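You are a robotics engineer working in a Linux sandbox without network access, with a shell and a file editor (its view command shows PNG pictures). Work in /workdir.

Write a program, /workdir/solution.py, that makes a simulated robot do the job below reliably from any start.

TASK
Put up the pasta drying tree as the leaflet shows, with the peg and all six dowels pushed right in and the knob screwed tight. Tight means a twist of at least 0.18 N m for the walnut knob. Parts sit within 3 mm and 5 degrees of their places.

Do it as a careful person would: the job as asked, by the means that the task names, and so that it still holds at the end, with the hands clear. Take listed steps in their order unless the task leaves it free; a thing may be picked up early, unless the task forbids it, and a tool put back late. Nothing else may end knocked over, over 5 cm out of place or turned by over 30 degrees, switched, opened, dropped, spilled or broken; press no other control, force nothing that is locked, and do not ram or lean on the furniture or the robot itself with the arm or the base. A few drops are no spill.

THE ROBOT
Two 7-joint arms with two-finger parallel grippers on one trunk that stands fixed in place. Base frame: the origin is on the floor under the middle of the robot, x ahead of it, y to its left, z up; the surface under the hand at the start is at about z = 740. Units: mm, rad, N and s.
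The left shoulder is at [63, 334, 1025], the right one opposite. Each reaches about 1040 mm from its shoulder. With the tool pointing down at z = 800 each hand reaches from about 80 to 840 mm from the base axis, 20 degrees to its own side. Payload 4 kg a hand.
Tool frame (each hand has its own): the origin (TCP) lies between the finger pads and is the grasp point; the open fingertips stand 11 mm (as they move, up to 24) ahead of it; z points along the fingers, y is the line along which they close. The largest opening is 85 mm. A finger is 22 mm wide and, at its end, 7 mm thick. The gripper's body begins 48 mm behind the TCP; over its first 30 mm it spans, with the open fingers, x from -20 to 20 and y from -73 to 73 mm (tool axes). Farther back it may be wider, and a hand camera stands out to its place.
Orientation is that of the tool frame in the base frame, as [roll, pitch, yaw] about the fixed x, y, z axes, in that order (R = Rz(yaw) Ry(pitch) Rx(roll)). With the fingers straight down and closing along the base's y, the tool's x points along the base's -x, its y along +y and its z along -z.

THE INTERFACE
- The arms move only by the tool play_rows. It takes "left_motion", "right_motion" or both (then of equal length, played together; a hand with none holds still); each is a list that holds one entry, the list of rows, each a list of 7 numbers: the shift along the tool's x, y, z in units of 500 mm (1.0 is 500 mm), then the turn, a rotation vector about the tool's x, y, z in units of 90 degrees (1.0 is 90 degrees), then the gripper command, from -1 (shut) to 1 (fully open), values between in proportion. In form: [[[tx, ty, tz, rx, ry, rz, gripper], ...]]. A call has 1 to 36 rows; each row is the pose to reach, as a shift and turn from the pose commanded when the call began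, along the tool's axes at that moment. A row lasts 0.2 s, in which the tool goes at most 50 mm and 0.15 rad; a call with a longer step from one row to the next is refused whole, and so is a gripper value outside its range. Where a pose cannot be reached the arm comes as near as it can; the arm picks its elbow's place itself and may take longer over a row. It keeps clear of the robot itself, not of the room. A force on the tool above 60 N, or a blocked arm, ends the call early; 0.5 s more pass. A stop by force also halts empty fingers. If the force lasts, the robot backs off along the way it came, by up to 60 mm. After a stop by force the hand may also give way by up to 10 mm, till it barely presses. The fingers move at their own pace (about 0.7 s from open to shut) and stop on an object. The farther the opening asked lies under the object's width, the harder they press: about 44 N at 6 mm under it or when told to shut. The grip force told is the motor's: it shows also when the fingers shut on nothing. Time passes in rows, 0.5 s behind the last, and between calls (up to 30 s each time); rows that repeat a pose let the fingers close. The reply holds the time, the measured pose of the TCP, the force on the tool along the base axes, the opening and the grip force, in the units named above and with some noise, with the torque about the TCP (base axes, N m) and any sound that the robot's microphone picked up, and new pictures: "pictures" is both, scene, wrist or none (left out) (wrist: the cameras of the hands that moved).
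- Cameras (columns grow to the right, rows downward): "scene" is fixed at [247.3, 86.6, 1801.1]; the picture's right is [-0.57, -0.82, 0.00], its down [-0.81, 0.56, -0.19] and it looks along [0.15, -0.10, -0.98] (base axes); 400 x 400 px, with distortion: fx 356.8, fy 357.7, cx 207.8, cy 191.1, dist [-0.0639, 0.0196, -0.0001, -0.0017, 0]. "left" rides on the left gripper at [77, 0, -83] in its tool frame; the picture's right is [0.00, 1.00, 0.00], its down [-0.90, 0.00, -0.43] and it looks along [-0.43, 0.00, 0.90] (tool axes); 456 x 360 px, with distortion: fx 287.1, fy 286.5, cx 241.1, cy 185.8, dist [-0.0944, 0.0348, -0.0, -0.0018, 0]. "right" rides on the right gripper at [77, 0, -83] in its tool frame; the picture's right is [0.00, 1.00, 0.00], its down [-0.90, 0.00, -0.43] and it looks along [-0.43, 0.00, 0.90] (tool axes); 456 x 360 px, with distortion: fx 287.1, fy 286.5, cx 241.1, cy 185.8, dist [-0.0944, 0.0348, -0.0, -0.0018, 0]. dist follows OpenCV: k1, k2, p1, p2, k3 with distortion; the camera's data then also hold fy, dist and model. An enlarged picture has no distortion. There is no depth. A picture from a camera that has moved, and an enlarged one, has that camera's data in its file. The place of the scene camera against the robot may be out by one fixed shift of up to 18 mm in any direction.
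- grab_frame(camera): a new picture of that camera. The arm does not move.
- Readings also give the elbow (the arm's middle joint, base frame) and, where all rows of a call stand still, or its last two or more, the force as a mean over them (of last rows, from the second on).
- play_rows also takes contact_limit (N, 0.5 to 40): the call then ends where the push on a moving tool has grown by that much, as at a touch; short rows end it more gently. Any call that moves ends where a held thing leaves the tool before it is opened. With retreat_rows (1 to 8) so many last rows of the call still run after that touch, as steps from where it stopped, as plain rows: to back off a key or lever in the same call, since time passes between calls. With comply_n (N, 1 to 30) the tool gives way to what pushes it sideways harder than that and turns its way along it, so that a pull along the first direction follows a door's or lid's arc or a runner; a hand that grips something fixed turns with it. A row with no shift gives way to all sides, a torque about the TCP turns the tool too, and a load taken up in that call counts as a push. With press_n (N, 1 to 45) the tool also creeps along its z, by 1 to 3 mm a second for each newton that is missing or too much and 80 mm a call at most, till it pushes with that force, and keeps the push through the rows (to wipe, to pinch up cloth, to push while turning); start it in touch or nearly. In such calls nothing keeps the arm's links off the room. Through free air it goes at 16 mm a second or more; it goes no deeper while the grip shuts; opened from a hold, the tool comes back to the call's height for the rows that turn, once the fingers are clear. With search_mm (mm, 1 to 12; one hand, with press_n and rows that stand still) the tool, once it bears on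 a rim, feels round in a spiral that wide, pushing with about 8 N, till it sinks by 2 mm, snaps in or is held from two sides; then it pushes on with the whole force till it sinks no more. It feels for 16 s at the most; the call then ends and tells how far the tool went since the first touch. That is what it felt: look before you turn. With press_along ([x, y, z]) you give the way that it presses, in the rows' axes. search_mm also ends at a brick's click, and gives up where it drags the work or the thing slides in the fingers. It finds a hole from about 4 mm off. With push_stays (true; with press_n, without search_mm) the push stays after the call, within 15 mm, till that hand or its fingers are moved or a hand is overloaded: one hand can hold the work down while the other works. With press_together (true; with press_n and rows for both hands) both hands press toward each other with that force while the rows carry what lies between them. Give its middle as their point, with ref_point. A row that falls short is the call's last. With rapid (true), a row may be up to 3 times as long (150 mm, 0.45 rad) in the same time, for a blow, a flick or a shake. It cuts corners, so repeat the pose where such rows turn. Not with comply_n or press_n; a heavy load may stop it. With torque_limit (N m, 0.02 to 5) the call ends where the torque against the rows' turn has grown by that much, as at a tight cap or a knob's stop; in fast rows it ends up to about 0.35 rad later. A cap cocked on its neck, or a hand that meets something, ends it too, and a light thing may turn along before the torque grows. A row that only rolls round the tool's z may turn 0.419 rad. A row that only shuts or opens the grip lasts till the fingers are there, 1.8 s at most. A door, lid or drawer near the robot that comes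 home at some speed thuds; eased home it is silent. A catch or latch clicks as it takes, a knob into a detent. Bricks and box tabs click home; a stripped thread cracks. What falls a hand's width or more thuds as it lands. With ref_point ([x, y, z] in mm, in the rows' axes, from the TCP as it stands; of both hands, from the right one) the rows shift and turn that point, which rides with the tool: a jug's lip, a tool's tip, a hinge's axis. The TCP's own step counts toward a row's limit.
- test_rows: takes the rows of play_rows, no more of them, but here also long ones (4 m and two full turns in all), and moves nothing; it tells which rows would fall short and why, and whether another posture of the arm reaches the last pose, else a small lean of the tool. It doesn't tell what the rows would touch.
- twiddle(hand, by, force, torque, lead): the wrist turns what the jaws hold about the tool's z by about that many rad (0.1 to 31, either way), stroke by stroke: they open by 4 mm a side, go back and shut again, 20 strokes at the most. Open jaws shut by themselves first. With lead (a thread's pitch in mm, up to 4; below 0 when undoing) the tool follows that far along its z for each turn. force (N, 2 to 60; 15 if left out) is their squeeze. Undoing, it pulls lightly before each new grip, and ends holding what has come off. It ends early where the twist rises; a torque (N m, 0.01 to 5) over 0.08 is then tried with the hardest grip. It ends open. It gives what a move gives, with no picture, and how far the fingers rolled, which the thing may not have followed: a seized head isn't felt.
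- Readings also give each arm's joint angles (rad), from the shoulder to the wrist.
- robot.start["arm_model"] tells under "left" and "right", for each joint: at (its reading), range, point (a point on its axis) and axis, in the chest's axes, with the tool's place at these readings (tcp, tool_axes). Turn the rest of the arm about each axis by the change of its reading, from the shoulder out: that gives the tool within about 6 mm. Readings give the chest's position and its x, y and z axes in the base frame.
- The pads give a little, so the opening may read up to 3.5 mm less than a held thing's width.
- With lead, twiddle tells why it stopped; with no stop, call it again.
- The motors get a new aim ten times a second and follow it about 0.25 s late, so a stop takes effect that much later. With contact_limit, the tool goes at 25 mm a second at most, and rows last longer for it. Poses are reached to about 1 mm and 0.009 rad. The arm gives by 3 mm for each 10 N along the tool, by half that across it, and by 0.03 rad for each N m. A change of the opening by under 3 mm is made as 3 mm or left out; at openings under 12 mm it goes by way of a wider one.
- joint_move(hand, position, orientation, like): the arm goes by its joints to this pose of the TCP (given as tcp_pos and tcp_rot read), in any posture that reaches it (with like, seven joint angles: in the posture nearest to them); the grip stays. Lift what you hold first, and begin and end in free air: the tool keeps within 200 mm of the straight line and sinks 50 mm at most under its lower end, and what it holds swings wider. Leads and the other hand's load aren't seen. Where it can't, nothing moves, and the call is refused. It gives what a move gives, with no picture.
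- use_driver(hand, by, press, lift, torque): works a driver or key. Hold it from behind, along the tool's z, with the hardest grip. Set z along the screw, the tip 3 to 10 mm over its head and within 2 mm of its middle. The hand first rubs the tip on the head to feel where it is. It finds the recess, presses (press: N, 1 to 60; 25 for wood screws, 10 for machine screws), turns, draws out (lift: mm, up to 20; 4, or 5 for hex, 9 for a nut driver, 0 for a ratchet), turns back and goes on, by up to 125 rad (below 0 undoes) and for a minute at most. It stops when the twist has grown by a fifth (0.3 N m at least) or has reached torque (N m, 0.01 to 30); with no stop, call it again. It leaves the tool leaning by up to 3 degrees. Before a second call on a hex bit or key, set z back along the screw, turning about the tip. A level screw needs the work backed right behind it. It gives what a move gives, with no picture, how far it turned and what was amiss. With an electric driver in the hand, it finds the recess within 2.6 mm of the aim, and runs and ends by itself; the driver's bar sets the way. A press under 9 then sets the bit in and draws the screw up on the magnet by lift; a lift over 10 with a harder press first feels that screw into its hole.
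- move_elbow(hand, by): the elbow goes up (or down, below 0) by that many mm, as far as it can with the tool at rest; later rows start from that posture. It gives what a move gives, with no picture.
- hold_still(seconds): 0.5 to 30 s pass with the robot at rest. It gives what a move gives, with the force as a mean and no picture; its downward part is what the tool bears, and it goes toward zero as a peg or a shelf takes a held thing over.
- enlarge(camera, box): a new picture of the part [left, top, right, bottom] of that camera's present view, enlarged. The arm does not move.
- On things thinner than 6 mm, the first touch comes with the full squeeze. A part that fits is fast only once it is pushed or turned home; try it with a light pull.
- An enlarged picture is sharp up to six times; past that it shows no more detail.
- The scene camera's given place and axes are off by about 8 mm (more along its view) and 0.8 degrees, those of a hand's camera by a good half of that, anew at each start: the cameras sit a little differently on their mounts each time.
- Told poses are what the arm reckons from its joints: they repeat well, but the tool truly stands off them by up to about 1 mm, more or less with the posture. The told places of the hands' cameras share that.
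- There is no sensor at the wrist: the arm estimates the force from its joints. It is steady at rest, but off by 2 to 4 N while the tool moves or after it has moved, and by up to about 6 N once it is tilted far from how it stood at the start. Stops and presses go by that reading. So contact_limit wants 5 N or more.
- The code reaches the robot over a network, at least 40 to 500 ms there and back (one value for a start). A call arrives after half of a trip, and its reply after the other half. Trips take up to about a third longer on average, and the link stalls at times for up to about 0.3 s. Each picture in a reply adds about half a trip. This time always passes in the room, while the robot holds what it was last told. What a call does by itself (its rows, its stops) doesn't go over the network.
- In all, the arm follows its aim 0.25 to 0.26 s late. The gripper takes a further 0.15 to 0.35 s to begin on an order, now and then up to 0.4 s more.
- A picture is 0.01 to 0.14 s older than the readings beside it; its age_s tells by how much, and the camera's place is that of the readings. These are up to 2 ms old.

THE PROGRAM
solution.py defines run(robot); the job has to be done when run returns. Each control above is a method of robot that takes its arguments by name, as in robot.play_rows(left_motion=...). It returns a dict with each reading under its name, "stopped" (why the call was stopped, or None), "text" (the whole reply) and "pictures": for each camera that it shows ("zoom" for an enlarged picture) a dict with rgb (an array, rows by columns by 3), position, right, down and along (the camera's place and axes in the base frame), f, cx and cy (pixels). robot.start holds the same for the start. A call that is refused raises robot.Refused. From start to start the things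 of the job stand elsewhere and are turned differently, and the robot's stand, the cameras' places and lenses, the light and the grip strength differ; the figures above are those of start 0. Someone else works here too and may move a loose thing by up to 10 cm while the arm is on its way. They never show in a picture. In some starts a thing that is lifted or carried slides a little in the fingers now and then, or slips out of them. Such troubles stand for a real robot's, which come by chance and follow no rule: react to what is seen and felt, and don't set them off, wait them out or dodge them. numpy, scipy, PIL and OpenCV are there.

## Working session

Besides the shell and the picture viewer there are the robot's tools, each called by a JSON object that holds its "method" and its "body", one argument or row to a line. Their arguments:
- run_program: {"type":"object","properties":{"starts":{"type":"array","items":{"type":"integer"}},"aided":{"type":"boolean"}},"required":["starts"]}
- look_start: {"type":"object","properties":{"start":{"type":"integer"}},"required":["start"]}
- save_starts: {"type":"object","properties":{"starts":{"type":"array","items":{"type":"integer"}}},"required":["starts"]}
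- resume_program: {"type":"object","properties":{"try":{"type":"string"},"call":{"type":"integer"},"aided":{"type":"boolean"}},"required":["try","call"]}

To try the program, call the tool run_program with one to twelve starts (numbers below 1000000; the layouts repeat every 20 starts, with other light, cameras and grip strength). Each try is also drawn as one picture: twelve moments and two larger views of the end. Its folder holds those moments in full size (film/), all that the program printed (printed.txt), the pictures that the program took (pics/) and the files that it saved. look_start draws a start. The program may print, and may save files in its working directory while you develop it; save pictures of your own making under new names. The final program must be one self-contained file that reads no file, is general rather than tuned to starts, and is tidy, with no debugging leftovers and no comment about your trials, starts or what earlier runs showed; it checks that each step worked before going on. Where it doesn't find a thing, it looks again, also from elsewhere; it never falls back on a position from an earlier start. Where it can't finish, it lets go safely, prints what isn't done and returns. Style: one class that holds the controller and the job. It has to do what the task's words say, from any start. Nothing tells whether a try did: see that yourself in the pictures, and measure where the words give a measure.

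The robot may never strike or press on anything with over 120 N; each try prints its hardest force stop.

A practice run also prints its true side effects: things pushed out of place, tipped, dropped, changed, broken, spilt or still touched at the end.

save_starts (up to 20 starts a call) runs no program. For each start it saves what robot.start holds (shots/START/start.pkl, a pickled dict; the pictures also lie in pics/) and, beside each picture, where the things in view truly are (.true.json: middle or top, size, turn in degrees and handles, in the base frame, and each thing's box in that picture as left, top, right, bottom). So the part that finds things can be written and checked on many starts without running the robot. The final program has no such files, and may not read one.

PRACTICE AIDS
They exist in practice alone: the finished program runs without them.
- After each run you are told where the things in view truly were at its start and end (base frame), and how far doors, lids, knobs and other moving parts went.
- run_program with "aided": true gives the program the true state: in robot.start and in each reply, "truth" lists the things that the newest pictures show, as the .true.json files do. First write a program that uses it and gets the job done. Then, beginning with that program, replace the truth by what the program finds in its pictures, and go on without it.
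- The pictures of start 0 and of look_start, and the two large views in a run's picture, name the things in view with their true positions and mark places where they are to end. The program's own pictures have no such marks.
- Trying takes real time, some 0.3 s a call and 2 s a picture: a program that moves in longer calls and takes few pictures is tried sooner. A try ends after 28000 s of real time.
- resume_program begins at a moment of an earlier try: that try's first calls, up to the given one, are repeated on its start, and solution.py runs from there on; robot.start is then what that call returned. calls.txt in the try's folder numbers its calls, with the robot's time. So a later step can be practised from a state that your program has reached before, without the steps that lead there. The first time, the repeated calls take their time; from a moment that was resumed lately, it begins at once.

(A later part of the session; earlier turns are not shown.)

```bash
cd /workdir && sed -n 1,420p src/a_geom.py
```

```text
"""Puts up the pasta drying tree: post, peg, head, knob and six dowels, in the leaflet's order.

Poses are 4 x 4 matrices in the base frame; lengths are in mm. Parts are found by colour and then
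measured by fitting the edges of their models to enlarged pictures of the hand cameras.
"""
from itertools import islice, product
from types import SimpleNamespace as Record

import cv2
import numpy as np
from scipy.optimize import least_squares
from scipy.spatial import cKDTree
from scipy.spatial.distance import cdist
from scipy.spatial.transform import Rotation

# ---------------------------------------------------------------- poses

EYE = np.eye(4)
UP = np.array([0.0, 0.0, 1.0])
COMPASS = np.array([[1, 0, 0], [0, 1, 0], [-1, 0, 0], [0, -1, 0]])
norm = np.linalg.norm
inv = np.linalg.inv


def rotation(vector):
    return cv2.Rodrigues(np.asarray(vector, float))[0]


def rotvec(matrix):
    return Rotation.from_matrix(matrix[:3, :3]).as_rotvec()


def frame(origin=(0, 0, 0), axes=EYE):
    pose = np.eye(4)
    pose[:3, :3], pose[:3, 3] = axes[:3, :3], origin
    return pose


def shift(x=0.0, y=0.0, z=0.0):
    return frame((x, y, z))


def turn(axis, degrees):
    return frame(axes=rotation(np.eye(3)["xyz".index(axis)] * np.radians(degrees)))


def twist(six):
    return frame(six[:3], rotation(six[3:6]))


def moved(pose, points):
    return np.asarray(points, float) @ pose[:3, :3].T + pose[:3, 3]


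def facing(heading, tilt=0.0):
    """Tool axes: fingers down, leaning towards the heading by tilt, with the camera behind them."""
    return turn("z", heading) @ turn("y", 180 - tilt)


def bearing(vector):
    return np.degrees(np.arctan2(vector[1], vector[0]))


def wrapped(degrees, period=360):
    return (degrees + period / 2) % period - period / 2


def gap(a, b):
    """Distance (mm) and angle (degrees) between two poses."""
    return norm(a[:3, 3] - b[:3, 3]), np.degrees(norm(rotvec(inv(a) @ b)))


def between(a, b, share):
    return frame(a[:3, 3] + share * (b[:3, 3] - a[:3, 3]), a[:3, :3] @ rotation(share * rotvec(inv(a) @ b)))


# ---------------------------------------------------------------- shapes


def solid(sides, profile, at=EYE, hole=False, rings=None):
    """A prism (or, with no sides, a turned body) along z. The profile lists (z, radius to the surface);
    rings are the profile's corners that show as sharp edges."""
    z, r = np.array(profile, float).T
    return Record(sides=sides, z=z, r=r, at=at, back=inv(at), hole=hole,
                  rings=range(len(z)) if rings is None else rings)


def block(low, high, at=EYE):
    low, high = np.array(low, float), np.array(high, float)
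    return solid(4, [(-1, 1), (1, 1)], at @ frame((low + high) / 2, np.diag((high - low) / 2)))


def placed(shape, pose):
    return [solid(s.sides, np.c_[s.z, s.r], pose @ s.at, s.hole, s.rings) for s in shape]


ACROSS = turn("y", 90)
FOOT = [solid(0, [(0, 80), (23.9, 80), (25.8, 78.1)], rings=[1]),
        solid(0, [(25.8, 27), (27.2, 27)], rings=[]),
        solid(6, [(25.8, 15.5), (66, 15.5)], rings=[1]),
        solid(6, [(26, 11.25), (64, 11.25), (66, 13.25), (67, 13.25)], hole=True, rings=[1, 2]),
        solid(4, [(-17, 4.8), (-15.5, 4.8), (-14, 3.4), (14, 3.4), (15.5, 4.8), (17, 4.8)],
              shift(z=47) @ ACROSS, hole=True, rings=[1, 4])]
POST = [solid(6, [(0, 9.5), (1.5, 11), (189.4, 11), (190, 10.4)]),
        solid(6, [(190, 7), (214, 7), (215.5, 5.5)]),
        solid(0, [(215.5, 2.8), (228, 2.8)], rings=[]),
        solid(4, [(-12, 4.5), (-11, 4.5), (-10.2, 3.7), (10.2, 3.7), (11, 4.5), (12, 4.5)],
              shift(z=21) @ ACROSS, hole=True, rings=[1, 2, 3, 4])]
PEG = [solid(4, [(-22, 6.8), (-20.8, 8), (-0.5, 8), (0, 7.5)], rings=[0, 1, 2]),
       solid(4, [(0, 3.25), (38.7, 3.25), (40, 1.95)], rings=[1, 2])]
HEAD = [solid(6, [(0, 27.8), (1.2, 29), (24.8, 29), (26, 27.8)]),
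        solid(6, [(-1, 8.75), (0, 8.75), (1.5, 7.25), (24.5, 7.25), (26, 8.75), (27, 8.75)],
              hole=True, rings=[1, 2, 3, 4])]
HEAD += [solid(0, [(11, 5.1), (27.8, 5.1), (29, 6.35), (30, 6.35)], shift(z=13) @ turn("z", 60 * k) @ ACROSS,
               hole=True, rings=[1, 2]) for k in range(6)]
KNOB = [solid(0, [(0, 11.6), (4, 11.6), (8.9, 14.95), (23, 14.95), (26.5, 13.6), (29, 10.2)], rings=[0]),
        solid(0, [(-1, 3), (0, 3), (12, 3)], hole=True, rings=[1])]
DOWEL = [solid(0, [(-75, 4), (-74, 5), (74, 5), (75, 4)], rings=[])]
REST = [block((-56, -105, 0), (56, 105, 4))] + [block((x, -105, 4), (x + 12, 105, 21)) for x in (-56, 44)]


def within(body, points, skin):
    local = moved(body.back, points)
    if body.sides:
        angle = np.arange(body.sides // 2) * 2 * np.pi / body.sides
        radius = np.abs(local[..., :2] @ np.array([np.cos(angle), np.sin(angle)])).max(-1)
    else:
        radius = np.hypot(local[..., 0], local[..., 1])
    z = local[..., 2]
    return (z > body.z[0] + skin) & (z < body.z[-1] - skin) & (radius < np.interp(z, body.z, body.r) - skin)


def inside(shape, points):
    found = np.any([within(s, points, 0.06) for s in shape if not s.hole], 0)
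    for body in shape:
        if body.hole and found.any():
            found[found] = ~within(body, points[found], -0.02)
    return found


def corners(body, count=96):
    """The body's rings of corners, as an array (rings, corners, 3)."""
    n = body.sides or count
    angle = (np.arange(n) + 0.5) * 2 * np.pi / n
    ring = np.c_[np.cos(angle), np.sin(angle), 0 * angle] / np.cos(np.pi / n) ** (1 if body.sides else 0.5)
    return moved(body.at, ring * body.r[:, None, None] + UP * body.z[:, None, None])


def extent(shape):
    return np.vstack([corners(s, 16).reshape(-1, 3) for s in shape if not s.hole])


def spaced(starts, ends, step):
    """Evenly spaced points on a set of segments, with their directions."""
    length = norm(ends - starts, axis=1)
    total = np.cumsum(length)
    along = np.arange(step / 2, total[-1], step)
    k = np.searchsorted(total, along)
    direction = (ends - starts)[k] / length[k, None]
    return ends[k] - direction * (total[k] - along)[:, None], direction


def outline(shape, camera, step):
    """Points and directions on all edges of a placed shape that the camera could see."""
    starts, ends = [], []
    for body in shape:
        rings = corners(body)
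        loops = [rings[k] for k in body.rings]
        if body.sides and not body.hole:
            starts.append(rings[:-1].reshape(-1, 3))
            ends.append(rings[1:].reshape(-1, 3))
        elif not body.hole:
            points = rings.reshape(-1, 3)
            local = moved(inv(camera), points)
            flat = 1000 * local[:, :2] / np.maximum(local[:, 2:], 5)
            loops.append(points[cv2.convexHull(flat.astype(np.float32), returnPoints=False)[:, 0]])
        starts += loops
        ends += [np.roll(loop, 1, 0) for loop in loops]
    return spaced(np.vstack(starts), np.vstack(ends), step)


def surface(shape, step=7.0):
    """A cloud of points on the outside of a placed shape."""
    cloud = []
    for body in shape:
        if not body.hole:
            rings = corners(body, 48)
            rings = np.concatenate([0 * rings[:1] + rings[0].mean(0), rings, 0 * rings[:1] + rings[-1].mean(0)])
            for a, b in zip(rings[:-1], rings[1:]):
                for share in np.linspace(0, 1, int(norm(b - a, axis=1).max() / step) + 2):
                    loop = a + share * (b - a)
                    cloud.append(spaced(loop, np.roll(loop, 1, 0), step)[0])
    return np.vstack(cloud)


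# ---------------------------------------------------------------- the robot's own shape

SIDE = {"left": 1, "right": -1}
JOINT_SIGNS = {"left": np.array([-1, 1, 1, 1, 1, 1, 1]), "right": np.array([1, 1, -1, 1, -1, 1, -1])}
JOINT_RANGE = np.array([3.054, 2.199, 3.054, 2.53, 3.054, 2.042, 3.054])
UPPER_ARM, FOREARM, HAND = 420.8, 314.3, 309.5


def shoulder(hand):
    return np.array([60.0, 335.0 * SIDE[hand], 1025.0])


def forward(hand, joints):
    """The tool's pose, the elbow and the wrist at these joint angles."""
    angle, axes, points = joints * JOINT_SIGNS[hand], np.eye(3), [shoulder(hand)]
    for k, length in enumerate((UPPER_ARM, FOREARM, HAND)):
        axes = axes @ rotation((0, 0, angle[2 * k])) @ rotation((0, angle[2 * k + 1], 0))
        points.append(points[-1] + length * axes[:, 2])
    return frame(points[3], axes @ rotation((0, 0, angle[6] + np.pi))), points[1], points[2]


def inverse(hand, pose, swivel):
    """The joint angles that give a tool pose with the elbow swung outwards by swivel degrees, with the wrist
    bent either way, and the elbow's place."""
    span = pose[:3, 3] - HAND * pose[:3, 2] - shoulder(hand)
    reach = norm(span)
    if not 250 < reach < UPPER_ARM + FOREARM - 4:
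        return []
    line = span / reach
    along = (UPPER_ARM ** 2 - FOREARM ** 2 + reach ** 2) / (2 * reach)
    rise = rotation(-line * SIDE[hand] * np.radians(swivel)) @ (UP - line * line[2])
    elbow = along * line + np.sqrt(UPPER_ARM ** 2 - along ** 2) * rise / norm(rise)
    angles, axes = [], np.eye(3)
    for link in (elbow, span - elbow, pose[:3, 2]):
        x, y, z = axes.T @ link
        angles += [np.arctan2(y, x), np.arctan2(np.hypot(x, y), z)]
        axes = axes @ rotation((0, 0, angles[-2])) @ rotation((0, angles[-1], 0))
    joints = np.r_[angles, np.radians(bearing(-axes.T @ pose[:3, 0]))] * JOINT_SIGNS[hand]
    flipped = wrapped(joints * [1, 1, 1, 1, 1, -1, 1] + [0, 0, 0, 0, np.pi, 0, np.pi], 2 * np.pi)
    return [(option, shoulder(hand) + elbow) for option in (joints, flipped)]


def stages(hand, start, goal):
    """Splits a move of the joints into stages, in each of which the tool keeps near a straight line."""
    track = np.array([forward(hand, joints)[0][:3, 3] for joints in np.linspace(start, goal, 15)])
    if norm(track - np.linspace(track[0], track[-1], 15), axis=1).max() < 170:
        return [goal]
    return stages(hand, start, (start + goal) / 2) + stages(hand, (start + goal) / 2, goal)


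def fingertip(opening):
    """How far the fingertips stand ahead of the TCP."""
    return np.sqrt(57.15 ** 2 - (opening / 2 - 5.1) ** 2) - 32.0


def fingers(opening):
    """Blocks round the fingers and their links, in the tool frame."""
    y, tip = opening / 2, fingertip(opening)
    lean = np.degrees(np.arcsin((y - 5.1) / 57.15))
    one = [block((-11.8, y, tip - 39), (11.8, y + 8.5, tip + 0.8)),
           block((-14.5, y + 2, tip - 56), (14.5, y + 15, tip - 16)),
           block((-14.5, y + 8, tip - 62), (14.5, y + 34, tip - 40)),
           block((-20.5, -7, -60), (20.5, 7, 7), shift(0, y + 7.6, tip - 44) @ turn("x", -lean)),
           block((-14.5, y + 20, -75), (14.5, 56 + y / 2, tip - 45))]
    return one + placed(one, turn("z", 180))


def hand_balls(opening):
    """Balls (x, y, z, radius) round the hand, in the tool frame."""
    y, tip = opening / 2, fingertip(opening)
    half = [(x, y + 4, tip - z, 5.5) for x in (-6, 6) for z in (5.5, 14)]
    half += [(x, y + 7.5, tip - z, 8) for x in (-6, 6) for z in (23, 34)]
    half += [(x, y + 8, tip - 46, 10) for x in (-11, 11)]
    half += [(0, y + 21, tip - 53, 15), (0, 42 + y / 4, -56, 19), (0, 20, -68, 22), (60, 25, -145, 27)]
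    middle = [(0, 0, z, 42) for z in range(-115, -290, -32)]
    middle += [(-40, 0, -88, 21), (-40, 0, -108, 21), (85, 0, -95, 24), (55, 0, -112, 15)]
    return np.vstack([half, np.array(half) * [1, -1, 1, 1], middle])


def ball_chain(a, b, radius):
    count = int(norm(np.subtract(b, a)) / radius) + 2
    return np.c_[np.linspace(a, b, count), np.full(count, float(radius))]


def ball_gap(a, b):
    return (norm(a[:, None, :3] - b[:, :3], axis=2) - a[:, 3:] - b[:, 3]).min()


# ---------------------------------------------------------------- pictures

WIDTH, HEIGHT = 456, 360
RAY_STEPS = np.r_[0.0, 0.3 * 1.25 ** np.arange(20), np.arange(26, 190, 5)]


def pixels(view, points):
    local = moved(inv(view.camera), points)
    return local[..., :2] / np.maximum(local[..., 2:], 5) * view.f + view.centre


def on_level(view, uv, z):
    """Where the rays through these pixels meet the level z."""
    flat = (np.asarray(uv, float) - view.centre) / view.f
    rays = np.concatenate([flat, np.ones_like(flat[..., :1])], -1) @ view.camera[:3, :3].T
    return view.camera[:3, 3] + rays * (z - view.camera[2, 3]) / np.minimum(rays[..., 2:], -0.05)


def silhouette(view, shape):
    mask = np.zeros((HEIGHT, WIDTH), np.uint8)
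    for body in shape:
        if not body.hole:
            uv = np.clip(pixels(view, corners(body, 24).reshape(-1, 3)), -5000, 5000)
            cv2.fillConvexPoly(mask, cv2.convexHull(uv.round().astype(np.int32)), 1)
    return mask


def drawn(view, shape):
    """The mask of a placed shape in a picture, but for what the fingers hide."""
    return (silhouette(view, shape) > 0) & ~view.blind


def grown(mask, size):
    return cv2.dilate(mask.astype(np.uint8), cv2.getStructuringElement(cv2.MORPH_ELLIPSE, (size, size))) > 0


def tones(rgb):
    """Redness, yellowness and lightness of each pixel, on a log scale."""
    log = np.log(cv2.GaussianBlur(rgb.astype(np.float32), (0, 0), 1.0) + 6)
    return np.dstack([log[..., 0] - log[..., 1], log[..., 1] - log[..., 2], log[..., 1]])


def material(view, name, strictness=0):
    """The mask of a material in a picture, told by its colour against that of the table."""
    red, yellow, light = np.moveaxis(view.tones, 2, 0)
    if name == "walnut":
        mask = (red > 0.07 + 0.025 * strictness) & (yellow < 0.6 * red) & (light < 0.4)
    elif name == "marble":
        mask = (light > 0.42 + 0.1 * strictness) & (red < 0.13) & (yellow < 0.17)
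    elif name == "table":
        mask = (abs(red) < 0.07) & (abs(yellow) < 0.09) & (light < 0.42)
    else:
        mask = (red > 0.11) & (yellow > 0.17) & (yellow > 0.6 * red)
        if name == "beech":
            mask &= light - 3 * red > -0.6 + 0.17 * strictness
    return mask & ~view.blind


def blobs(view, mask, level):
    """The patches of a mask, with their holes filled, measured as if they lay at this level."""
    mask = cv2.morphologyEx(mask.astype(np.uint8), cv2.MORPH_OPEN, np.ones((2, 2), np.uint8), anchor=(0, 0))
    mask = cv2.morphologyEx(mask, cv2.MORPH_CLOSE, np.ones((3, 3), np.uint8))
    rim = grown(np.pad(view.blind[1:-1, 1:-1], 1, constant_values=True), 5)
    found = []
    for contour in cv2.findContours(mask, cv2.RETR_EXTERNAL, cv2.CHAIN_APPROX_NONE)[0]:
        if len(contour) >= 16:
            uv = contour[:, 0]
            edge = on_level(view, uv, level)[:, :2].astype(np.float32)
            m = cv2.moments(edge)
            if m["m00"] > 120:
                size = cv2.minAreaRect(edge)[1]
                patch = cv2.drawContours(np.zeros_like(mask), [contour], 0, 1, -1) > 0
                found.append(Record(middle=np.array([m["m10"] / m["m00"], m["m01"] / m["m00"], level]),
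                                    heading=np.degrees(np.arctan2(2 * m["mu11"], m["mu20"] - m["mu02"]) / 2),
                                    length=max(size), width=min(size), uv=uv, edge=edge, patch=patch,
                                    whole=not rim[uv[:, 1], uv[:, 0]].any()))
    return found


def strands(view, mask, level):
    """The patches of a mask, where those of dowels that touch or cross are told apart."""
    found = []
    for blob in blobs(view, mask, level):
        if blob.width < 16 or not 130 < blob.length < 400:
            found.append(blob)
            continue
        first, last = np.nonzero(np.triu(abs(cdist(blob.edge, blob.edge) - 150) < 9))
        lines = np.linspace(blob.uv[first], blob.uv[last], 40).round().astype(int)
        radius = 5 * view.f / moved(inv(view.camera), blob.middle)[2]
        depth = np.minimum(cv2.distanceTransform((mask & blob.patch).astype(np.uint8), cv2.DIST_L2, 5), radius)
        while len(first):
            values = depth[lines[..., 1], lines[..., 0]] / radius
            best = values.mean(0).argmax()
            if values[:, best].mean() < 0.55:
                break
            patch = cv2.line(np.zeros(mask.shape, np.uint8), *lines[[1, -2], best].tolist(), 1, round(2 * radius))
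            found += blobs(view, patch, level)
            depth[patch > 0] = 0
    return found


def disc(view, mask, level, radius):
    """The middle of the disc at this level that the mask fills best, with the least of it round about."""
    x, y = np.mgrid[150:900:4, -600:600:4]
    uv = pixels(view, np.dstack([x, y, 0 * x + level])).astype(np.float32)
    plan = cv2.remap(mask.astype(np.float32), uv[..., 0], uv[..., 1], cv2.INTER_NEAREST)
    out = 4 * np.hypot(*np.mgrid[-30:31, -30:31]) - radius
    best = cv2.filter2D(plan, -1, (out < 0) - 1.5 * ((out > 4) & (out < 36))).argmax()
    return np.array([x.flat[best], y.flat[best], level])


def edge_peaks(view, uv, normals, reach):
    """Offsets along the normals, and strengths (0 to 1), of the colour edges near these pixels."""
    offsets = np.arange(-reach - 2, reach + 2.01, 0.5)
    tangents = normals[:, ::-1] * [1, -1]
    grid = (uv[:, None, None] + normals[:, None, None] * offsets[:, None, None]
            + tangents[:, None, None] * np.array([-2, 0, 2])[:, None]).reshape(len(uv), -1, 2).astype(np.float32)
    colours = cv2.remap(view.smooth, grid[..., 0], grid[..., 1], cv2.INTER_CUBIC, borderMode=cv2.BORDER_REPLICATE)
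    colours = colours.reshape(len(uv), len(offsets), 3, 3).mean(2)
    slope = norm(colours[:, 2:] - colours[:, :-2], axis=2)
    before, here, after = slope[:, :-2], slope[:, 1:-1], slope[:, 2:]
    strength = np.where((here > before) & (here >= after), here, 0)
    place = offsets[2:-2] + 0.25 * (before - after) / np.minimum(before - 2 * here + after, -1e-6)
    best = np.argsort(-strength, 1)[:, :3 + int(reach / 5)]
    strength = np.take_along_axis(strength, best, 1)
    return np.take_along_axis(place, best, 1), strength ** 2 / (strength ** 2 + 16)


def seen_edges(view, shape, others):
    """The visible edge points of a placed shape, their pixels and their normals in the picture."""
    eye = view.camera[:3, 3]
    depth = norm(extent(shape) - eye, axis=1).mean()
    points, directions = outline(shape, view.camera, 4 * depth / view.f)
    uv = pixels(view, points)
    keep = ((uv > 5) & (uv < [WIDTH - 6, HEIGHT - 6])).all(1)
    for blocker in [shape, view.fingers, *others]:
        rays = (eye - points[keep]) / norm(eye - points[keep], axis=1)[:, None]
```

```bash
cd /workdir && sed -n 420,560p src/a_geom.py
```

```text
        rays = (eye - points[keep]) / norm(eye - points[keep], axis=1)[:, None]
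        keep[keep] = ~inside(blocker, points[keep, None] + rays[:, None] * RAY_STEPS[:, None]).any(1)
    tangents = pixels(view, points[keep] + 0.1 * directions[keep]) - uv[keep]
    return points[keep], uv[keep], tangents[:, ::-1] * [1, -1] / (norm(tangents, axis=1)[:, None] + 1e-9)


def fit(shape, views, start, spread, pivot, others=()):
    """Refines the pose of a shape from its edges. spread gives the doubt in the start pose, as shifts and
    turns in the frame pivot. The score is the share of the model's visible edges that the pictures confirm;
    it is low too if they fail to confirm the few edges that fix the shape along its axis."""
    spread, x = np.array(spread, float), np.zeros(6)
    draws = np.random.default_rng(0).normal(size=(400, 6)) * np.linspace(0, 1.3, 400)[:, None]

    def change(x):
        return pivot @ twist(x * spread) @ inv(pivot)

    def matches(delta, blur):
        error = offset - (delta @ slopes.T)[..., None]
        return strength * np.exp(-0.5 * (error / blur) ** 2)

    def settle(delta, blurs):
        for blur in blurs:
            weights = matches(delta, blur)
            rows, best = np.arange(len(weights)), weights.argmax(1)
            weighted = slopes.T * weights[rows, best] / (8 * blur ** 2)
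            delta = np.linalg.solve(weighted @ slopes + np.eye(6), weighted @ offset[rows, best] - x)
        return delta

    for stage in range(3):
        slopes, samples = [], []
        for view in views:
            points, uv, normals = seen_edges(view, placed(shape, change(x) @ start), others)
            if len(points):
                nudged = [pixels(view, moved(change(x + 1e-3 * d) @ inv(change(x)), points)) for d in np.eye(6)]
                slopes.append(1e3 * ((np.array(nudged) - uv) * normals).sum(2).T)
                samples.append((view, uv, normals))
        if sum(map(len, slopes)) < 20:
            return Record(pose=start, score=0.0, support=-1e3)
        slopes = np.vstack(slopes)
        reach = np.clip(2.5 * np.percentile(norm(slopes, axis=1), 80), 5, 60) if stage == 0 else 5
        offset, strength = (np.vstack(a) for a in zip(*[edge_peaks(*s, reach) for s in samples]))
        if stage == 0:
            order = np.argsort(-matches(draws, reach / 8).max(2).sum(1))[:6]
            tries = [settle(d, np.geomspace(max(reach / 6, 1.5), 1, 14)) for d in draws[order]]
            delta = max(tries, key=lambda d: matches(d, 1.0).max(1).sum() - 2 * d @ d)
        else:
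            delta = settle(np.zeros(6), np.geomspace(2.0 / stage, 0.7, 10))
        x = x + delta
    agreement = matches(delta, 0.8).max(1)
    endwise = (slopes[:, :3] / spread[:3] @ pivot[:3, :3].T @ start[:3, 2]) ** 2
    score = min(agreement.mean(), 0.15 + (agreement @ endwise + 1) / (endwise.sum() + 1))
    return Record(pose=change(x) @ start, score=score, support=(agreement - 0.4).sum())


def centroid(mask):
    m = cv2.moments(mask.astype(np.uint8))
    return np.array([m["m10"], m["m01"]]) / max(m["m00"], 1)


def guesses(view, blob, part, lies, floor):
    """The ways that a part could lie on a floor to make this patch, with their overlaps, the best first."""
    found, middle = [], centroid(blob.patch)
    for lie in lies:
        level = floor + moved(lie, part.middle)[2]
        spot = on_level(view, middle, level)
        for heading in part.headings:
            pose = shift(*spot[:2], floor) @ turn("z", blob.heading + heading) @ lie
            pose = frame(spot - on_level(view, centroid(drawn(view, placed(part.shape, pose))), level)) @ pose
            mask = drawn(view, placed(part.shape, pose))
            found.append(Record(pose=pose, overlap=(mask & blob.patch).sum() / (mask | blob.patch).sum()))
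    return sorted(found, key=lambda guess: -guess.overlap)


# ---------------------------------------------------------------- the parts

TABLE = 740.0
FLIP = turn("x", 180)
SIXTHS = [turn("z", 60 * k) for k in range(6)]
HALVES = SIXTHS[::3]
SLIDES = [shift(z=z) for z in (0, -5, 5, -10, 10, -15, 15)]


def grip(at, heading, tilt, width, beyond, toll=0):
    """The tool's pose on a part, with the fingertips standing `beyond` past the origin of `at`.
    A grip with a toll is taken only where the others are awkward."""
    return Record(pose=at @ facing(heading, tilt) @ shift(z=beyond - fingertip(width)), width=width, toll=toll)


def prod(point, heading, tilt, opening):
    """The tool's pose that sets the foremost edge of the leaning fingertips on a point."""
    return grip(frame(point), heading, tilt, opening, 0).pose @ shift(x=11 * np.sign(tilt))


def part(shape, colour, middle, length, width, lies, headings, grips=(), spare=(), lead=EYE, depth=0.0, twins=(EYE,),
         doubles=(EYE,)):
    """length and width bound its patch in a picture. lies are the pitches and rolls at which it comes to rest:
    the first is the usual one, the others follow a fall; headings are those worth trying. grips suit its joint,
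    spare ones only move it. lead is the frame of the end that goes in first, and depth how far it goes in.
    twins are turns that leave it as it is, and doubles are moves that change its picture but little."""
    cloud = surface(shape, 5.0)
    skin = cloud[np.unique((cloud // 14).astype(int), axis=0, return_index=True)[1]]
    lies = [turn("y", pitch) @ turn("z", roll) @ shift(z=-middle) for pitch, roll in lies]
    return Record(shape=shape, colour=colour, middle=np.array([0, 0, middle]), length=length, width=width,
                  lies=[shift(z=-moved(lie, extent(shape))[:, 2].min()) @ lie for lie in lies], headings=headings,
                  grips=grips, spare=[*grips, *spare], lead=lead, depth=depth, twins=twins, doubles=doubles,
                  cloud=cKDTree(cloud), skin=skin)


SIDEWAYS = inv(ACROSS)
EITHER_WAY, ANY_WAY = (0, 180), range(0, 360, 25)
PARTS = {
    "foot": part(FOOT, "marble", 26, (145, 195), (135, 185), [(0, 0)], [0],
                 [grip(s @ shift(z=44), 90, 0, 31, 0) for s in SIXTHS]),
    "post": part(POST, "beech", 114, (185, 260), (16, 45), [(90, 0), (82, 0), (98, 0)], EITHER_WAY,
                 [grip(s @ shift(z=95) @ SIDEWAYS, 0, tilt, 25.4, 2.4, toll)
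                  for s in SIXTHS for tilt, toll in ((-45, 0), (-33, 2), (-54, 4), (-20, 4))],
                 [grip(s @ shift(z=z) @ SIDEWAYS, heading, tilt, 25.4, 4, abs(z - 105) / 20)
                  for s in SIXTHS for z in (105, 55, 155) for heading in EITHER_WAY for tilt in (0, -25)], FLIP, 40,
                 doubles=[end @ slide @ s for end in (EYE, shift(z=190) @ FLIP) for slide in SLIDES for s in SIXTHS[:3]]),
    "peg": part(PEG, "walnut", 9, (40, 85), (12, 36), [(90, 0), (65, 0), (115, 0)], EITHER_WAY,
                [grip(SIDEWAYS @ shift(-11, 0, -1), 0, 30, 16, 0)],
                [grip(SIDEWAYS @ shift(x=x), heading, tilt, width, beyond, toll)
                 for x, width, toll in ((-9, 16, 0), (28, 6.5, 4)) for heading in EITHER_WAY
                 for tilt, beyond in ((0, 5), (-25, 1.5), (25, 1.5))], shift(z=40), 40),
    "head": part(HEAD, "walnut", 13, (58, 100), (50, 85), [(0, 0), (90, 0), (22, 0), (22, 20), (22, 40)], ANY_WAY,
                 [grip(shift(z=6), 90, 0, 58, 0)],
                 [grip(shift(z=13), 90, -30, 58, 3.5, 1),
                  *(grip(shift(z=13), 0, tilt, 67, 3.5, 3) for tilt in (-90, -45, 0, 45, 90))],
                 FLIP, 25.5, [s @ flip for s in SIXTHS for flip in (EYE, shift(z=26) @ FLIP)],
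                 [turn("z", angle) for angle in (0, 15, 30, 45)]),
    "knob": part(KNOB, "walnut", 14, (25, 55), (22, 42), [(0, 0), (90, 0), (135, 0), (180, 0)], ANY_WAY,
                 [grip(shift(z=6), 0, 0, 30, 0)],
                 [grip(shift(z=15), 0, tilt, 30, 5.5, 1) for tilt in range(-165, 181, 15)], FLIP, 12, SIXTHS),
    "dowel": part(DOWEL, "beech", 0, (130, 175), (5, 19), [(90, 0), (82, 0), (98, 0)], [0],
                  [grip(SIDEWAYS @ shift(x=-x), 180, -tilt, 10, beyond, toll)
                   for x, tilt, beyond, toll in ((19, 40, 8.5, 0), (21, 35, 8.5, 0), (21, 28, -1, 5))],
                  [grip(SIDEWAYS @ shift(x=x), 0, tilt, 10, beyond, abs(x) / 30)
                   for x in (0, -35, 35, -66, 66) for tilt, beyond in ((0, 3.5), (-28, -1))],
                  shift(z=75), 19, [EYE, FLIP], SLIDES),
    "rest": part(REST, "wood", 10, (190, 245), (105, 185), [(0, 0)], [90]),
}
```

```bash
cd /workdir && sed -n 1,420p src/b_job.py
```

```text
# ---------------------------------------------------------------- the job

OTHER = {"left": "right", "right": "left"}
PARK = {"left": shift(290, 420, 1130) @ facing(120), "right": shift(290, -440, 1130) @ facing(-120)}
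LOOKOUTS = {hand: [shift(x, y, 1110) @ facing(heading, tilt) for x, y, heading, tilt in places] for hand, places in {
    "left": [(480, 330, 90, -14), (540, 230, 180, -28), (390, 250, 180, -14), (500, 180, 90, -14),
             (520, 420, 90, -14), (480, -20, 90, -14), (470, 330, 0, -12)],
    "right": [(390, -170, 180, -14), (540, -170, 180, -28), (450, -60, 0, -12), (560, -330, -90, -14),
              (400, -360, 180, -14), (500, -20, -90, -14), (450, -320, 0, -12)]}.items()}
EXITS = [(0, 0, 0), (50, 0, 0), (120, 0, 0), (0, 130, 0), (200, 0, 0), (80, 150, 0), (300, 0, 0), (150, 0, 0.2),
         (150, 0, -0.3)]
TRUNK = ball_chain((-30, 0, 600), (-30, 0, 1100), 150)
STACK = ["foot", "post", "peg", "head", "knob"]
DOWELS = [f"dowel {k}" for k in range(1, 7)]
ON_TABLE = [3, 3, 0.7, 0.004, 0.004, 0.1]
IN_FINGERS = np.array([2.5, 0.6, 2.5, 0.008, 0.06, 0.008])
TREE_SPOT, PEG_HEADING, DOWEL_SIDE = np.array([470.0, -10.0]), 115.0, 105.0
ABOVE_DOWELS = grip(shift(z=19.3), 90, 0, 58, 0)
KNOB_TWIST = 0.27
GOOD_FIT = 0.4
LOST_TOUCH = "left the tool"


def family(name):
    return name.split()[0]


def kind(name):
    return PARTS[family(name)]


class DryingTree:
    """The controller and the job. A step that goes wrong raises RuntimeError, and is then tried anew."""

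    def __init__(self, robot):
        self.robot, self.reading = robot, robot.start
        self.lens, self.mount, self.table_tone = {}, {}, {}
        for hand in SIDE:
            picture = robot.start["pictures"][hand]
            axes = Rotation.from_matrix(np.c_[picture["right"], picture["down"], picture["along"]]).as_matrix()
            self.mount[hand] = inv(self.tool(hand)) @ frame(picture["position"], axes)
            self.lens[hand] = picture["f"], np.array([picture["cx"], picture["cy"]])
        self.asked = {hand: 85.0 for hand in SIDE}
        self.load = {hand: None for hand in SIDE}
        self.where, self.doubts = {}, {}
        self.tree = []
        self.backdrop = cKDTree([[2000.0, 0, 0]])
        self.way_out = {}
        self.pending = None
        self.upset = set()
        self.balks = []

    # ------------------------------------------------------------ readings and plain moves

    def tool(self, hand):
        axes = Rotation.from_euler("xyz", self.reading[f"{hand}_tcp_rot"]).as_matrix()
        return frame(self.reading[f"{hand}_tcp_pos"], axes)

    def joints(self, hand):
        return np.array(self.reading[f"{hand}_joint angles"])

    def opening(self, hand):
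        return self.reading[f"{hand}_opening"]

    def force(self, hand):
        return np.array(self.reading[f"{hand}_wrist_force"])

    def order(self, control, **arguments):
        """Makes a call, keeps track of what the hands carry, and tells why the call stopped early, if it did."""
        self.reading = getattr(self.robot, control)(**arguments)
        stopped = self.reading["stopped"] or ""
        for hand, load in self.load.items():
            if load:
                self.where[load.name] = self.tool(hand) @ load.pose
                if LOST_TOUCH in stopped or abs(self.opening(hand) - load.width) > 4.5:
                    self.check_load(hand)
        return stopped

    def check_load(self, hand):
        """Lets the fingers settle, and makes sure that they still hold their part as before."""
        load, self.load[hand] = self.load[hand], None
        self.order("hold_still", seconds=1.5)
        if self.opening(hand) < 2.5:
            self.upset.add(family(load.name))
            del self.where[load.name]
            raise RuntimeError(f"the {load.name} has left the fingers")
        self.load[hand], before, load.width = load, load.width, self.opening(hand)
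        if abs(load.width - before) > 4.5:
            raise RuntimeError(f"the {load.name} has slid in the fingers")

    def motion(self, hand, rows):
        """A hand's argument for rows of shifts (mm) and turns (rad) in its tool's axes."""
        rows = np.c_[np.array(rows) / ([500] * 3 + [np.pi / 2] * 3), [self.asked[hand] / 42.5 - 1] * len(rows)]
        return {f"{hand}_motion": [rows.tolist()]}

    def play(self, hand, rows, **options):
        return self.order("play_rows", **self.motion(hand, rows), **options)

    def glide(self, hand, pose, step=25.0, **options):
        """Goes straight to a pose."""
        change = inv(self.tool(hand)) @ pose
        row = np.r_[change[:3, 3], rotvec(change)]
        count = min(35, int(max(norm(row[:3]) / step, norm(row[3:]) / 0.1)) + 1)
        stopped = self.play(hand, np.minimum(np.arange(1, count + 2) / count, 1)[:, None] * row, **options)
        return self.glide(hand, pose, step, **options) if LOST_TOUCH in stopped else stopped

    def set_fingers(self, hand, opening):
        self.asked[hand] = min(opening, 85.0)
        self.play(hand, np.zeros((2, 6)))

    # ------------------------------------------------------------ planned moves

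    def wall(self):
        """How far to the left the arm may go."""
        return max(590, self.where["rest"][1, 3] + 300 if "rest" in self.where else 0)

    def posture(self, hand, pose, near=None):
        """The most comfortable joint angles for a pose, with their cost; None if it is out of reach."""
        found = []
        for swivel in range(-15, 80, 10):
            for joints, elbow in inverse(hand, pose, swivel):
                strain = np.clip(0.5 - (JOINT_RANGE - abs(joints)), 0, None)
                if strain.max() < 0.42:
                    cost = (((swivel - 25) / 60) ** 2 + 8 * strain @ strain + 5 * max(0.7 - abs(joints[3]), 0)
                            + 3 * max(0.4 - abs(joints[5]), 0) + max(elbow[1] + 100 - self.wall(), 0) / 10
                            + 1.5 * max(abs(joints[4]) - 1.5, 0))
                    cost += 0 if near is None else 0.5 * ((joints - near) ** 2).sum()
                    found.append(Record(joints=joints, cost=cost))
        return min(found, key=lambda p: p.cost, default=None)

    def arm_balls(self, hand, joints, opening, tool=None):
        reckoned, elbow, wrist = forward(hand, joints)
        tool, balls = reckoned if tool is None else tool, hand_balls(opening)
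        balls[:, :3] = moved(tool, balls[:, :3])
        balls = [balls, ball_chain((shoulder(hand) + elbow) / 2, elbow, 58), ball_chain(elbow, wrist, 52)]
        if self.load[hand]:
            skin = moved(tool @ self.load[hand].pose, kind(self.load[hand].name).skin)
            balls.append(np.c_[skin, np.zeros(len(skin))])
        return np.vstack(balls)

    def room(self, hand, bodies, skip=()):
        """The clearance of each of these sets of balls from all that is known, up to 60 mm."""
        balls = np.vstack(bodies)
        points, radii = balls[:, :3], balls[:, 3]
        gaps = np.min([points[:, 2] - TABLE, self.wall() - points[:, 1], 1000 - points[:, 0]], 0)
        clouds = [(EYE, self.backdrop)]
        carried = self.load[hand].name if self.load[hand] else None
        clouds += [(pose, kind(name).cloud) for name, pose in self.where.items() if name not in (carried, *skip)]
        for pose, cloud in clouds:
            gaps = np.minimum(gaps, cloud.query(moved(inv(pose), points), distance_upper_bound=120)[0])
        other = OTHER[hand]
        near = np.vstack([TRUNK, self.arm_balls(other, self.joints(other), self.opening(other), self.tool(other))])
        gaps = np.minimum(gaps, (cdist(points, near[:, :3]) - near[:, 3]).min(1)) - radii
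        return np.minimum(np.minimum.reduceat(gaps, np.cumsum([0] + [len(b) for b in bodies[:-1]])), 60)

    def burden(self, hand, poses, opening, skip=()):
        """How awkward these poses are for an arm; infinite if one is out of reach or touches something."""
        first = self.posture(hand, poses[0])
        postures = [first] + [first and self.posture(hand, pose, first.joints) for pose in poses[1:]]
        if None in postures:
            return np.inf
        room = self.room(hand, [self.arm_balls(hand, p.joints, opening) for p in postures], skip)
        return np.inf if room.min() < 0.5 else np.mean([p.cost for p in postures]) + 3 / room.min()

    def slack(self, hand, postures):
        """By how much a path through these joint angles keeps its distance; the ends may be closer."""
        bodies, error = [], self.tool(hand)[:3, 3] - forward(hand, postures[0])[0][:3, 3]
        for a, b in zip(postures[:-1], postures[1:]):
            leg = np.linspace(a, b, int(abs(b - a).max() / 0.07) + 6)
            tools = [frame(e) @ forward(hand, joints)[0] for joints, e in zip(leg, np.linspace(error, 0, len(leg)))]
            heights, error = np.array(tools)[:, 2, 3], 0 * error
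            if heights.min() < heights[[0, -1]].min() - 40:
                return -np.inf
            bodies += [self.arm_balls(hand, joints, self.opening(hand), tool) for joints, tool in zip(leg, tools)]
        room = self.room(hand, bodies)
        track = np.array([body[0, :3] for body in bodies])
        from_ends = [room[k] - 3 + 0.12 * norm(track - track[k], axis=1) for k in (0, -1)]
        return (room - np.min([*from_ends, 0 * room + 22], 0)).min()

    def routes(self, hand, pose):
        """Free ways to a pose, as lists of stops with their joint angles, the plainest first."""
        start, goal, spare = self.tool(hand), self.posture(hand, pose), []
        exits = [[[shift(*inwards * (shoulder(hand) - end[:3, 3])[:2], up) @ end @ shift(z=-back)] * (up + back > 0)
                  for up, back, inwards in EXITS] for end in (start, pose)]
        for end, ways in zip((start, pose), exits) if len(self.tree) > 3 else ():
            aside = turn("z", bearing(end[:3, 3] - self.middle("foot")))[:3, 0]
            ways += [[frame(far * aside + up * UP) @ end] for far, up in ((90, 20), (170, 40))]
        routes = [exits[0][a] + exits[1][b] + [pose] for a, b in sorted(np.ndindex(*map(len, exits)), key=sum)]
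        lifted = [route for route in routes if len(route) == 3]
        routes += [[a, between(a, b, 0.5), b, c] for a, b, c in lifted] + [[a, PARK[hand], b, c] for a, b, c in lifted]
        upright = frame(start[:3, 3] + 30 * UP) @ facing(bearing(-start[:3, 0]))
        routes += [[upright, *last, pose] for last in exits[1]]
        for route in routes if goal else []:
            postures = [self.posture(hand, stop, goal.joints if gap(stop, pose)[1] < 1 else self.joints(hand))
                        for stop in route[:-1]] + [goal]
            if None not in postures and all(abs(p.joints[3]) > 0.62 for p in postures[:-1]):
                postures = [self.joints(hand)] + [p.joints for p in postures]
                stops = [(stop if joints is b else forward(hand, joints)[0], joints)
                         for a, b, stop in zip(postures, postures[1:], route) for joints in stages(hand, a, b)]
                slack = self.slack(hand, postures)
                if slack >= 0 and len(stops) == len(route):
                    yield stops
                elif slack > -14:
                    spare.append((len(stops) - min(slack, 0), stops))
        if goal and min(start[2, 3], pose[2, 3]) > 1090 and not self.load[hand]:
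            yield [(pose, goal.joints)]
        yield from (stops for _, stops in sorted(spare, key=lambda option: option[0]))

    def jump(self, hand, pose, joints, splits=2):
        """Moves by the joints, in shorter stages if need be; tells whether the arm agreed to."""
        try:
            stopped = self.order("joint_move", hand=hand, position=pose[:3, 3].tolist(), like=joints.tolist(),
                                 orientation=Rotation.from_matrix(pose[:3, :3]).as_euler("xyz").tolist())
        except self.robot.Refused:
            halfway = (self.joints(hand) + joints) / 2
            return (splits > 0 and self.slack(hand, [self.joints(hand), joints]) > -8
                    and self.jump(hand, forward(hand, halfway)[0], halfway, splits - 1)
                    and self.jump(hand, pose, joints, splits - 1))
        if stopped and LOST_TOUCH not in stopped:
            raise RuntimeError(f"the {hand} hand was stopped on its way: {stopped}")
        return not stopped

    def travel(self, hand, pose):
        """Goes to a pose by the joints, over whatever is in the way."""
        for _ in range(4):
            start = self.tool(hand)
            if max(gap(start, pose)) < 2:
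                return
            for route in islice(self.routes(hand, pose), 12):
                if all(self.jump(hand, *stop) for stop in route):
                    return
                if max(gap(start, self.tool(hand))) > 2:
                    break
            else:
                break
        if self.load[hand]:
            self.balks.append((hand, self.load[hand].origin @ inv(self.load[hand].pose)))
        raise RuntimeError(f"the {hand} hand finds no free way")

    def park(self, hand):
        self.travel(hand, PARK[hand])

    # ------------------------------------------------------------ seeing

    def look(self, hand, points=None):
        """A picture of a hand's camera, enlarged on these points."""
        self.order("hold_still", seconds=0.5)
        tool, size = self.tool(hand), np.array([WIDTH, HEIGHT])
        view = Record(hand=hand, tool=tool, camera=tool @ self.mount[hand], f=self.lens[hand][0],
                      centre=self.lens[hand][1], fingers=placed(fingers(self.opening(hand)), tool))
        box = np.r_[0, 0, size]
        if points is not None:
            uv = np.clip(pixels(view, points), 0, size)
            span = np.clip(((np.ptp(uv, axis=0) + 24) / size).max(), 0.2, 1) * size
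            corner = np.clip((uv.min(0) + uv.max(0) - span) / 2, 0, size - span)
            box = np.r_[corner, corner + span]
        picture = self.robot.enlarge(camera=hand, box=box.round().astype(int).tolist())["pictures"]["zoom"]
        rgb = np.zeros((HEIGHT, WIDTH, 3), np.float32)
        rgb[:picture["rgb"].shape[0], :picture["rgb"].shape[1]] = picture["rgb"][:HEIGHT, :WIDTH]
        view.f, view.centre = picture["f"], np.array([picture["cx"], picture["cy"]])
        view.smooth, view.tones = cv2.GaussianBlur(rgb, (0, 0), 0.7), tones(rgb)
        view.blind = grown(silhouette(view, view.fingers), 11)
        if hand not in self.table_tone:
            ground = on_level(view, np.dstack(np.meshgrid(range(WIDTH), range(HEIGHT))), TABLE)
            self.table_tone[hand] = np.median(view.tones[~view.blind & (abs(ground[..., 0] - 500) < 140)], 0)
        view.tones -= self.table_tone[hand]
        return view

    def body(self, name):
        return placed(kind(name).shape, self.where[name])

    def surroundings(self, name, view):
        """What may hide a part in a view."""
        other = OTHER[view.hand]
        near = [n for n, pose in self.where.items()
                if n not in (name, "rest") and (n in self.tree or any(x and x.name == n for x in self.load.values()))]
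        return [self.body(n) for n in near] + [placed(fingers(self.opening(other)), self.tool(other))]

    def refit(self, name, view, spread, pivot, starts=None, earlier=(), least=GOOD_FIT):
        """Measures a part anew, near where it is thought to be; tells how well it fitted, 0 if it was not there."""
        found = max((fit(kind(name).shape, [view, *earlier], start, spread, pivot, self.surroundings(name, view))
                     for start in starts or [self.where[name]]), key=lambda result: result.support)
        if found.score < least:
            return 0
        self.where[name] = found.pose
        return found.score

    def middle(self, name):
        return moved(self.where[name], kind(name).middle)

    def sightings(self, view, name):
        """The patches of a picture that look like a loose part, each with its likely poses."""
        part, found, fallen = kind(name), [], self.fallen(name)
        patches = strands if fallen and part is kind("dowel") else blobs
        rest = material(view, "wood") & (part is kind("dowel") or fallen)
        ground = material(view, "table") | material(view, "marble") | view.blind | rest
        tree = silhouette(view, [s for n in self.tree[1:] if name != "foot" for s in self.body(n)])
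        for strictness in (0, 1, -1):
            for blob in patches(view, material(view, part.colour, strictness), TABLE + 16):
                if (blob.whole and part.length[0] < blob.length < part.length[1]
                        and part.width[0] * (0.5 if fallen else 1) < blob.width < part.width[1]
                        and self.backdrop.query(np.linspace(blob.middle, view.camera[:3, 3], 40))[0].min() > 20
                        and tree[blob.patch].mean() < 0.3
                        and all((blob.patch & other.patch).sum() < 0.4 * blob.patch.sum() for other in found)):
                    around = grown(blob.patch, 15) & ~grown(blob.patch, 7)
                    blob.guesses = guesses(view, blob, part, part.lies if fallen else part.lies[:1],
                                           TABLE + 16 * (rest[around].mean() > 0.15))
                    if ground[around].mean() > 0.6 and blob.guesses[0].overlap > 0.5:
                        found.append(blob)
        return sorted(found, key=lambda blob: -blob.guesses[0].overlap)

    def fallen(self, name):
        """Whether a mishap may have left parts of this kind lying anyhow."""
        return family(name) in self.upset and name != "foot"

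    def settle(self, name, views, blob):
        """The pose of the part behind a patch in the first of these views, however it has come to rest."""
        part, found = kind(name), []
        spread = np.r_[3, 3, 3, [6 / max(part.length[0], 30)] * 2, 0.15 if name == "head" else 0.001]

        def best(starts, spread):
            return max((fit(part.shape, views, start, spread, start @ frame(part.middle),
                            self.surroundings(name, views[0])) for start in starts), key=lambda result: result.support)

        for floor in (0, 10, 20, 28):
            for guess in guesses(views[0], blob, part, part.lies, TABLE + floor)[:9]:
                filled = [material(view, part.colour, -1)[drawn(view, placed(part.shape, guess.pose))] for view in views]
                found.append((np.concatenate(filled).mean(), guess.pose))
        pose = best([pose for _, pose in sorted(found, key=lambda option: -option[0])[:14]], spread).pose
        return best([pose @ double for double in part.doubles], spread / 2)

    def study(self, hand, names):
        """Looks from three sides at those of these parts that may have fallen, and notes just how they lie."""
        names = [name for name in names if self.fallen(name) and name in self.where and name not in self.tree]
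        unsure, stops = set(names), [shift(-35, -45), shift(-35, 45), shift(x=15)]
        while unsure:
            name = unsure.pop()
            part, middle = kind(name), self.middle(name)
            self.set_fingers(hand, 85)
            poses = [(self.burden(hand, [pose @ stop for stop in stops], 85) + more / 100 + abs(tilt + 15) / 30, pose)
                     for more, heading, tilt in product((0, 70, 150), range(0, 360, 45), (-30, -15, 0, 15))
                     for pose in [self.viewpoint(hand, middle, heading, tilt, max(1.5 * part.length[1], 270) + more)]]
            poses = [pose for cost, pose in sorted(poses, key=lambda option: option[0]) if cost < np.inf]
            pose = next((pose for pose in poses if self.in_sight(hand, name, [pose @ stop for stop in stops])), None)
            if pose is None:
                continue
            self.travel(hand, pose @ stops[0])
            views, reach = [], part.length[1] / 2 + 10
            for stop in stops:
                self.glide(hand, pose @ stop)
                views.insert(0, self.look(hand, middle + reach * COMPASS))
            first, blobs_seen = max(((view, self.sightings(view, name)) for view in views), key=lambda s: len(s[1]))
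            for blob in blobs_seen:
                found = self.settle(name, [first, *(view for view in views if view is not first)], blob)
                apart = {n: part.cloud.query(moved(inv(self.where[n]) @ found.pose, part.skin))[0].mean()
                         for n in names if kind(n) is part}
                nearest = min(apart, key=apart.get)
                if found.score > GOOD_FIT and apart[nearest] < 25:
                    self.where[nearest] = found.pose
                    unsure.discard(nearest)

    def in_sight(self, hand, name, poses):
        """Whether the tree leaves a camera's view of a part free at these poses of its hand."""
        rays = np.vstack([np.linspace(self.middle(name), (pose @ self.mount[hand])[:3, 3], 60) for pose in poses])
        return all(kind(n).cloud.query(moved(inv(self.where[n]), rays))[0].min() > 12 for n in self.tree[1:])

    def note_backdrop(self, view):
        """Takes pale things at the back, such as the leaflet, for walls that lean away from their near edges."""
        for blob in blobs(view, material(view, "marble"), TABLE):
            if blob.length > 200 or not blob.whole and blob.edge[:, 0].max() > 820:
                edge = blob.edge[(blob.edge[:, 0] > 600) & (blob.edge[:, 0] < 1000)]
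                strips = edge[:, 1] // 12
                near = [edge[strips == strip][edge[strips == strip, 0].argmin()] for strip in set(strips)]
                wall = [(x + 0.45 * h, y, TABLE + h) for x, y in near for h in range(0, 290, 12)]
                self.backdrop = cKDTree(np.vstack([self.backdrop.data, *wall]))

    def note_parts(self, view, names):
        """Notes roughly where these loose parts lie; tells which of them were seen."""
        seen = set()
        for group in set(map(family, names)):
            wanted = sorted(name for name in names if name.startswith(group))
            others = [self.middle(n) for n in self.where if n.startswith(group) and n not in wanted + self.tree]
            found = [b for b in self.sightings(view, group) if all(norm((b.middle - m)[:2]) > 20 for m in others)]
            for name, blob in zip(wanted, found):
                self.where[name] = blob.guesses[0].pose
                self.doubts[name] = [guess.pose for guess in blob.guesses[1:3]]
                seen.add(name)
        return seen

    def tour(self, hand, near=None):
        """Pictures from one lookout after another; if a point is given, those that look towards it come first."""
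        def distance(lookout):
            return 0 if near is None else norm(moved(lookout @ self.mount[hand], [0, 0, 450])[:2] - near[:2])

        self.set_fingers(hand, 85)
        for lookout in sorted(LOOKOUTS[hand], key=distance):
            if next(self.routes(hand, lookout), None):
                self.travel(hand, lookout)
                yield self.look(hand)

    def search(self, hand, names, near=None):
        """Looks from one place after another till these loose parts are seen, and forgets those that are not."""
        missing = {name for name in names if name not in self.tree}
        for count, view in enumerate(self.tour(hand, near) if missing else []):
            if not self.tree:
                self.note_backdrop(view)
            missing -= self.note_parts(view, missing)
            if not missing and (count or near is not None):
                break
        self.where = {name: pose for name, pose in self.where.items() if name not in missing}
        self.study(hand, names)

    def survey(self):
        """Looks for all loose parts: with each hand for its own, and then for those that the other has missed."""
        for hand, names in (("left", ["rest", *DOWELS]), ("right", STACK)):
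            self.search(hand, names)
            self.park(hand)
        for hand, names in (("left", STACK), ("right", DOWELS)):
            self.search(hand, [name for name in names if name not in self.where])
            self.park(hand)
```

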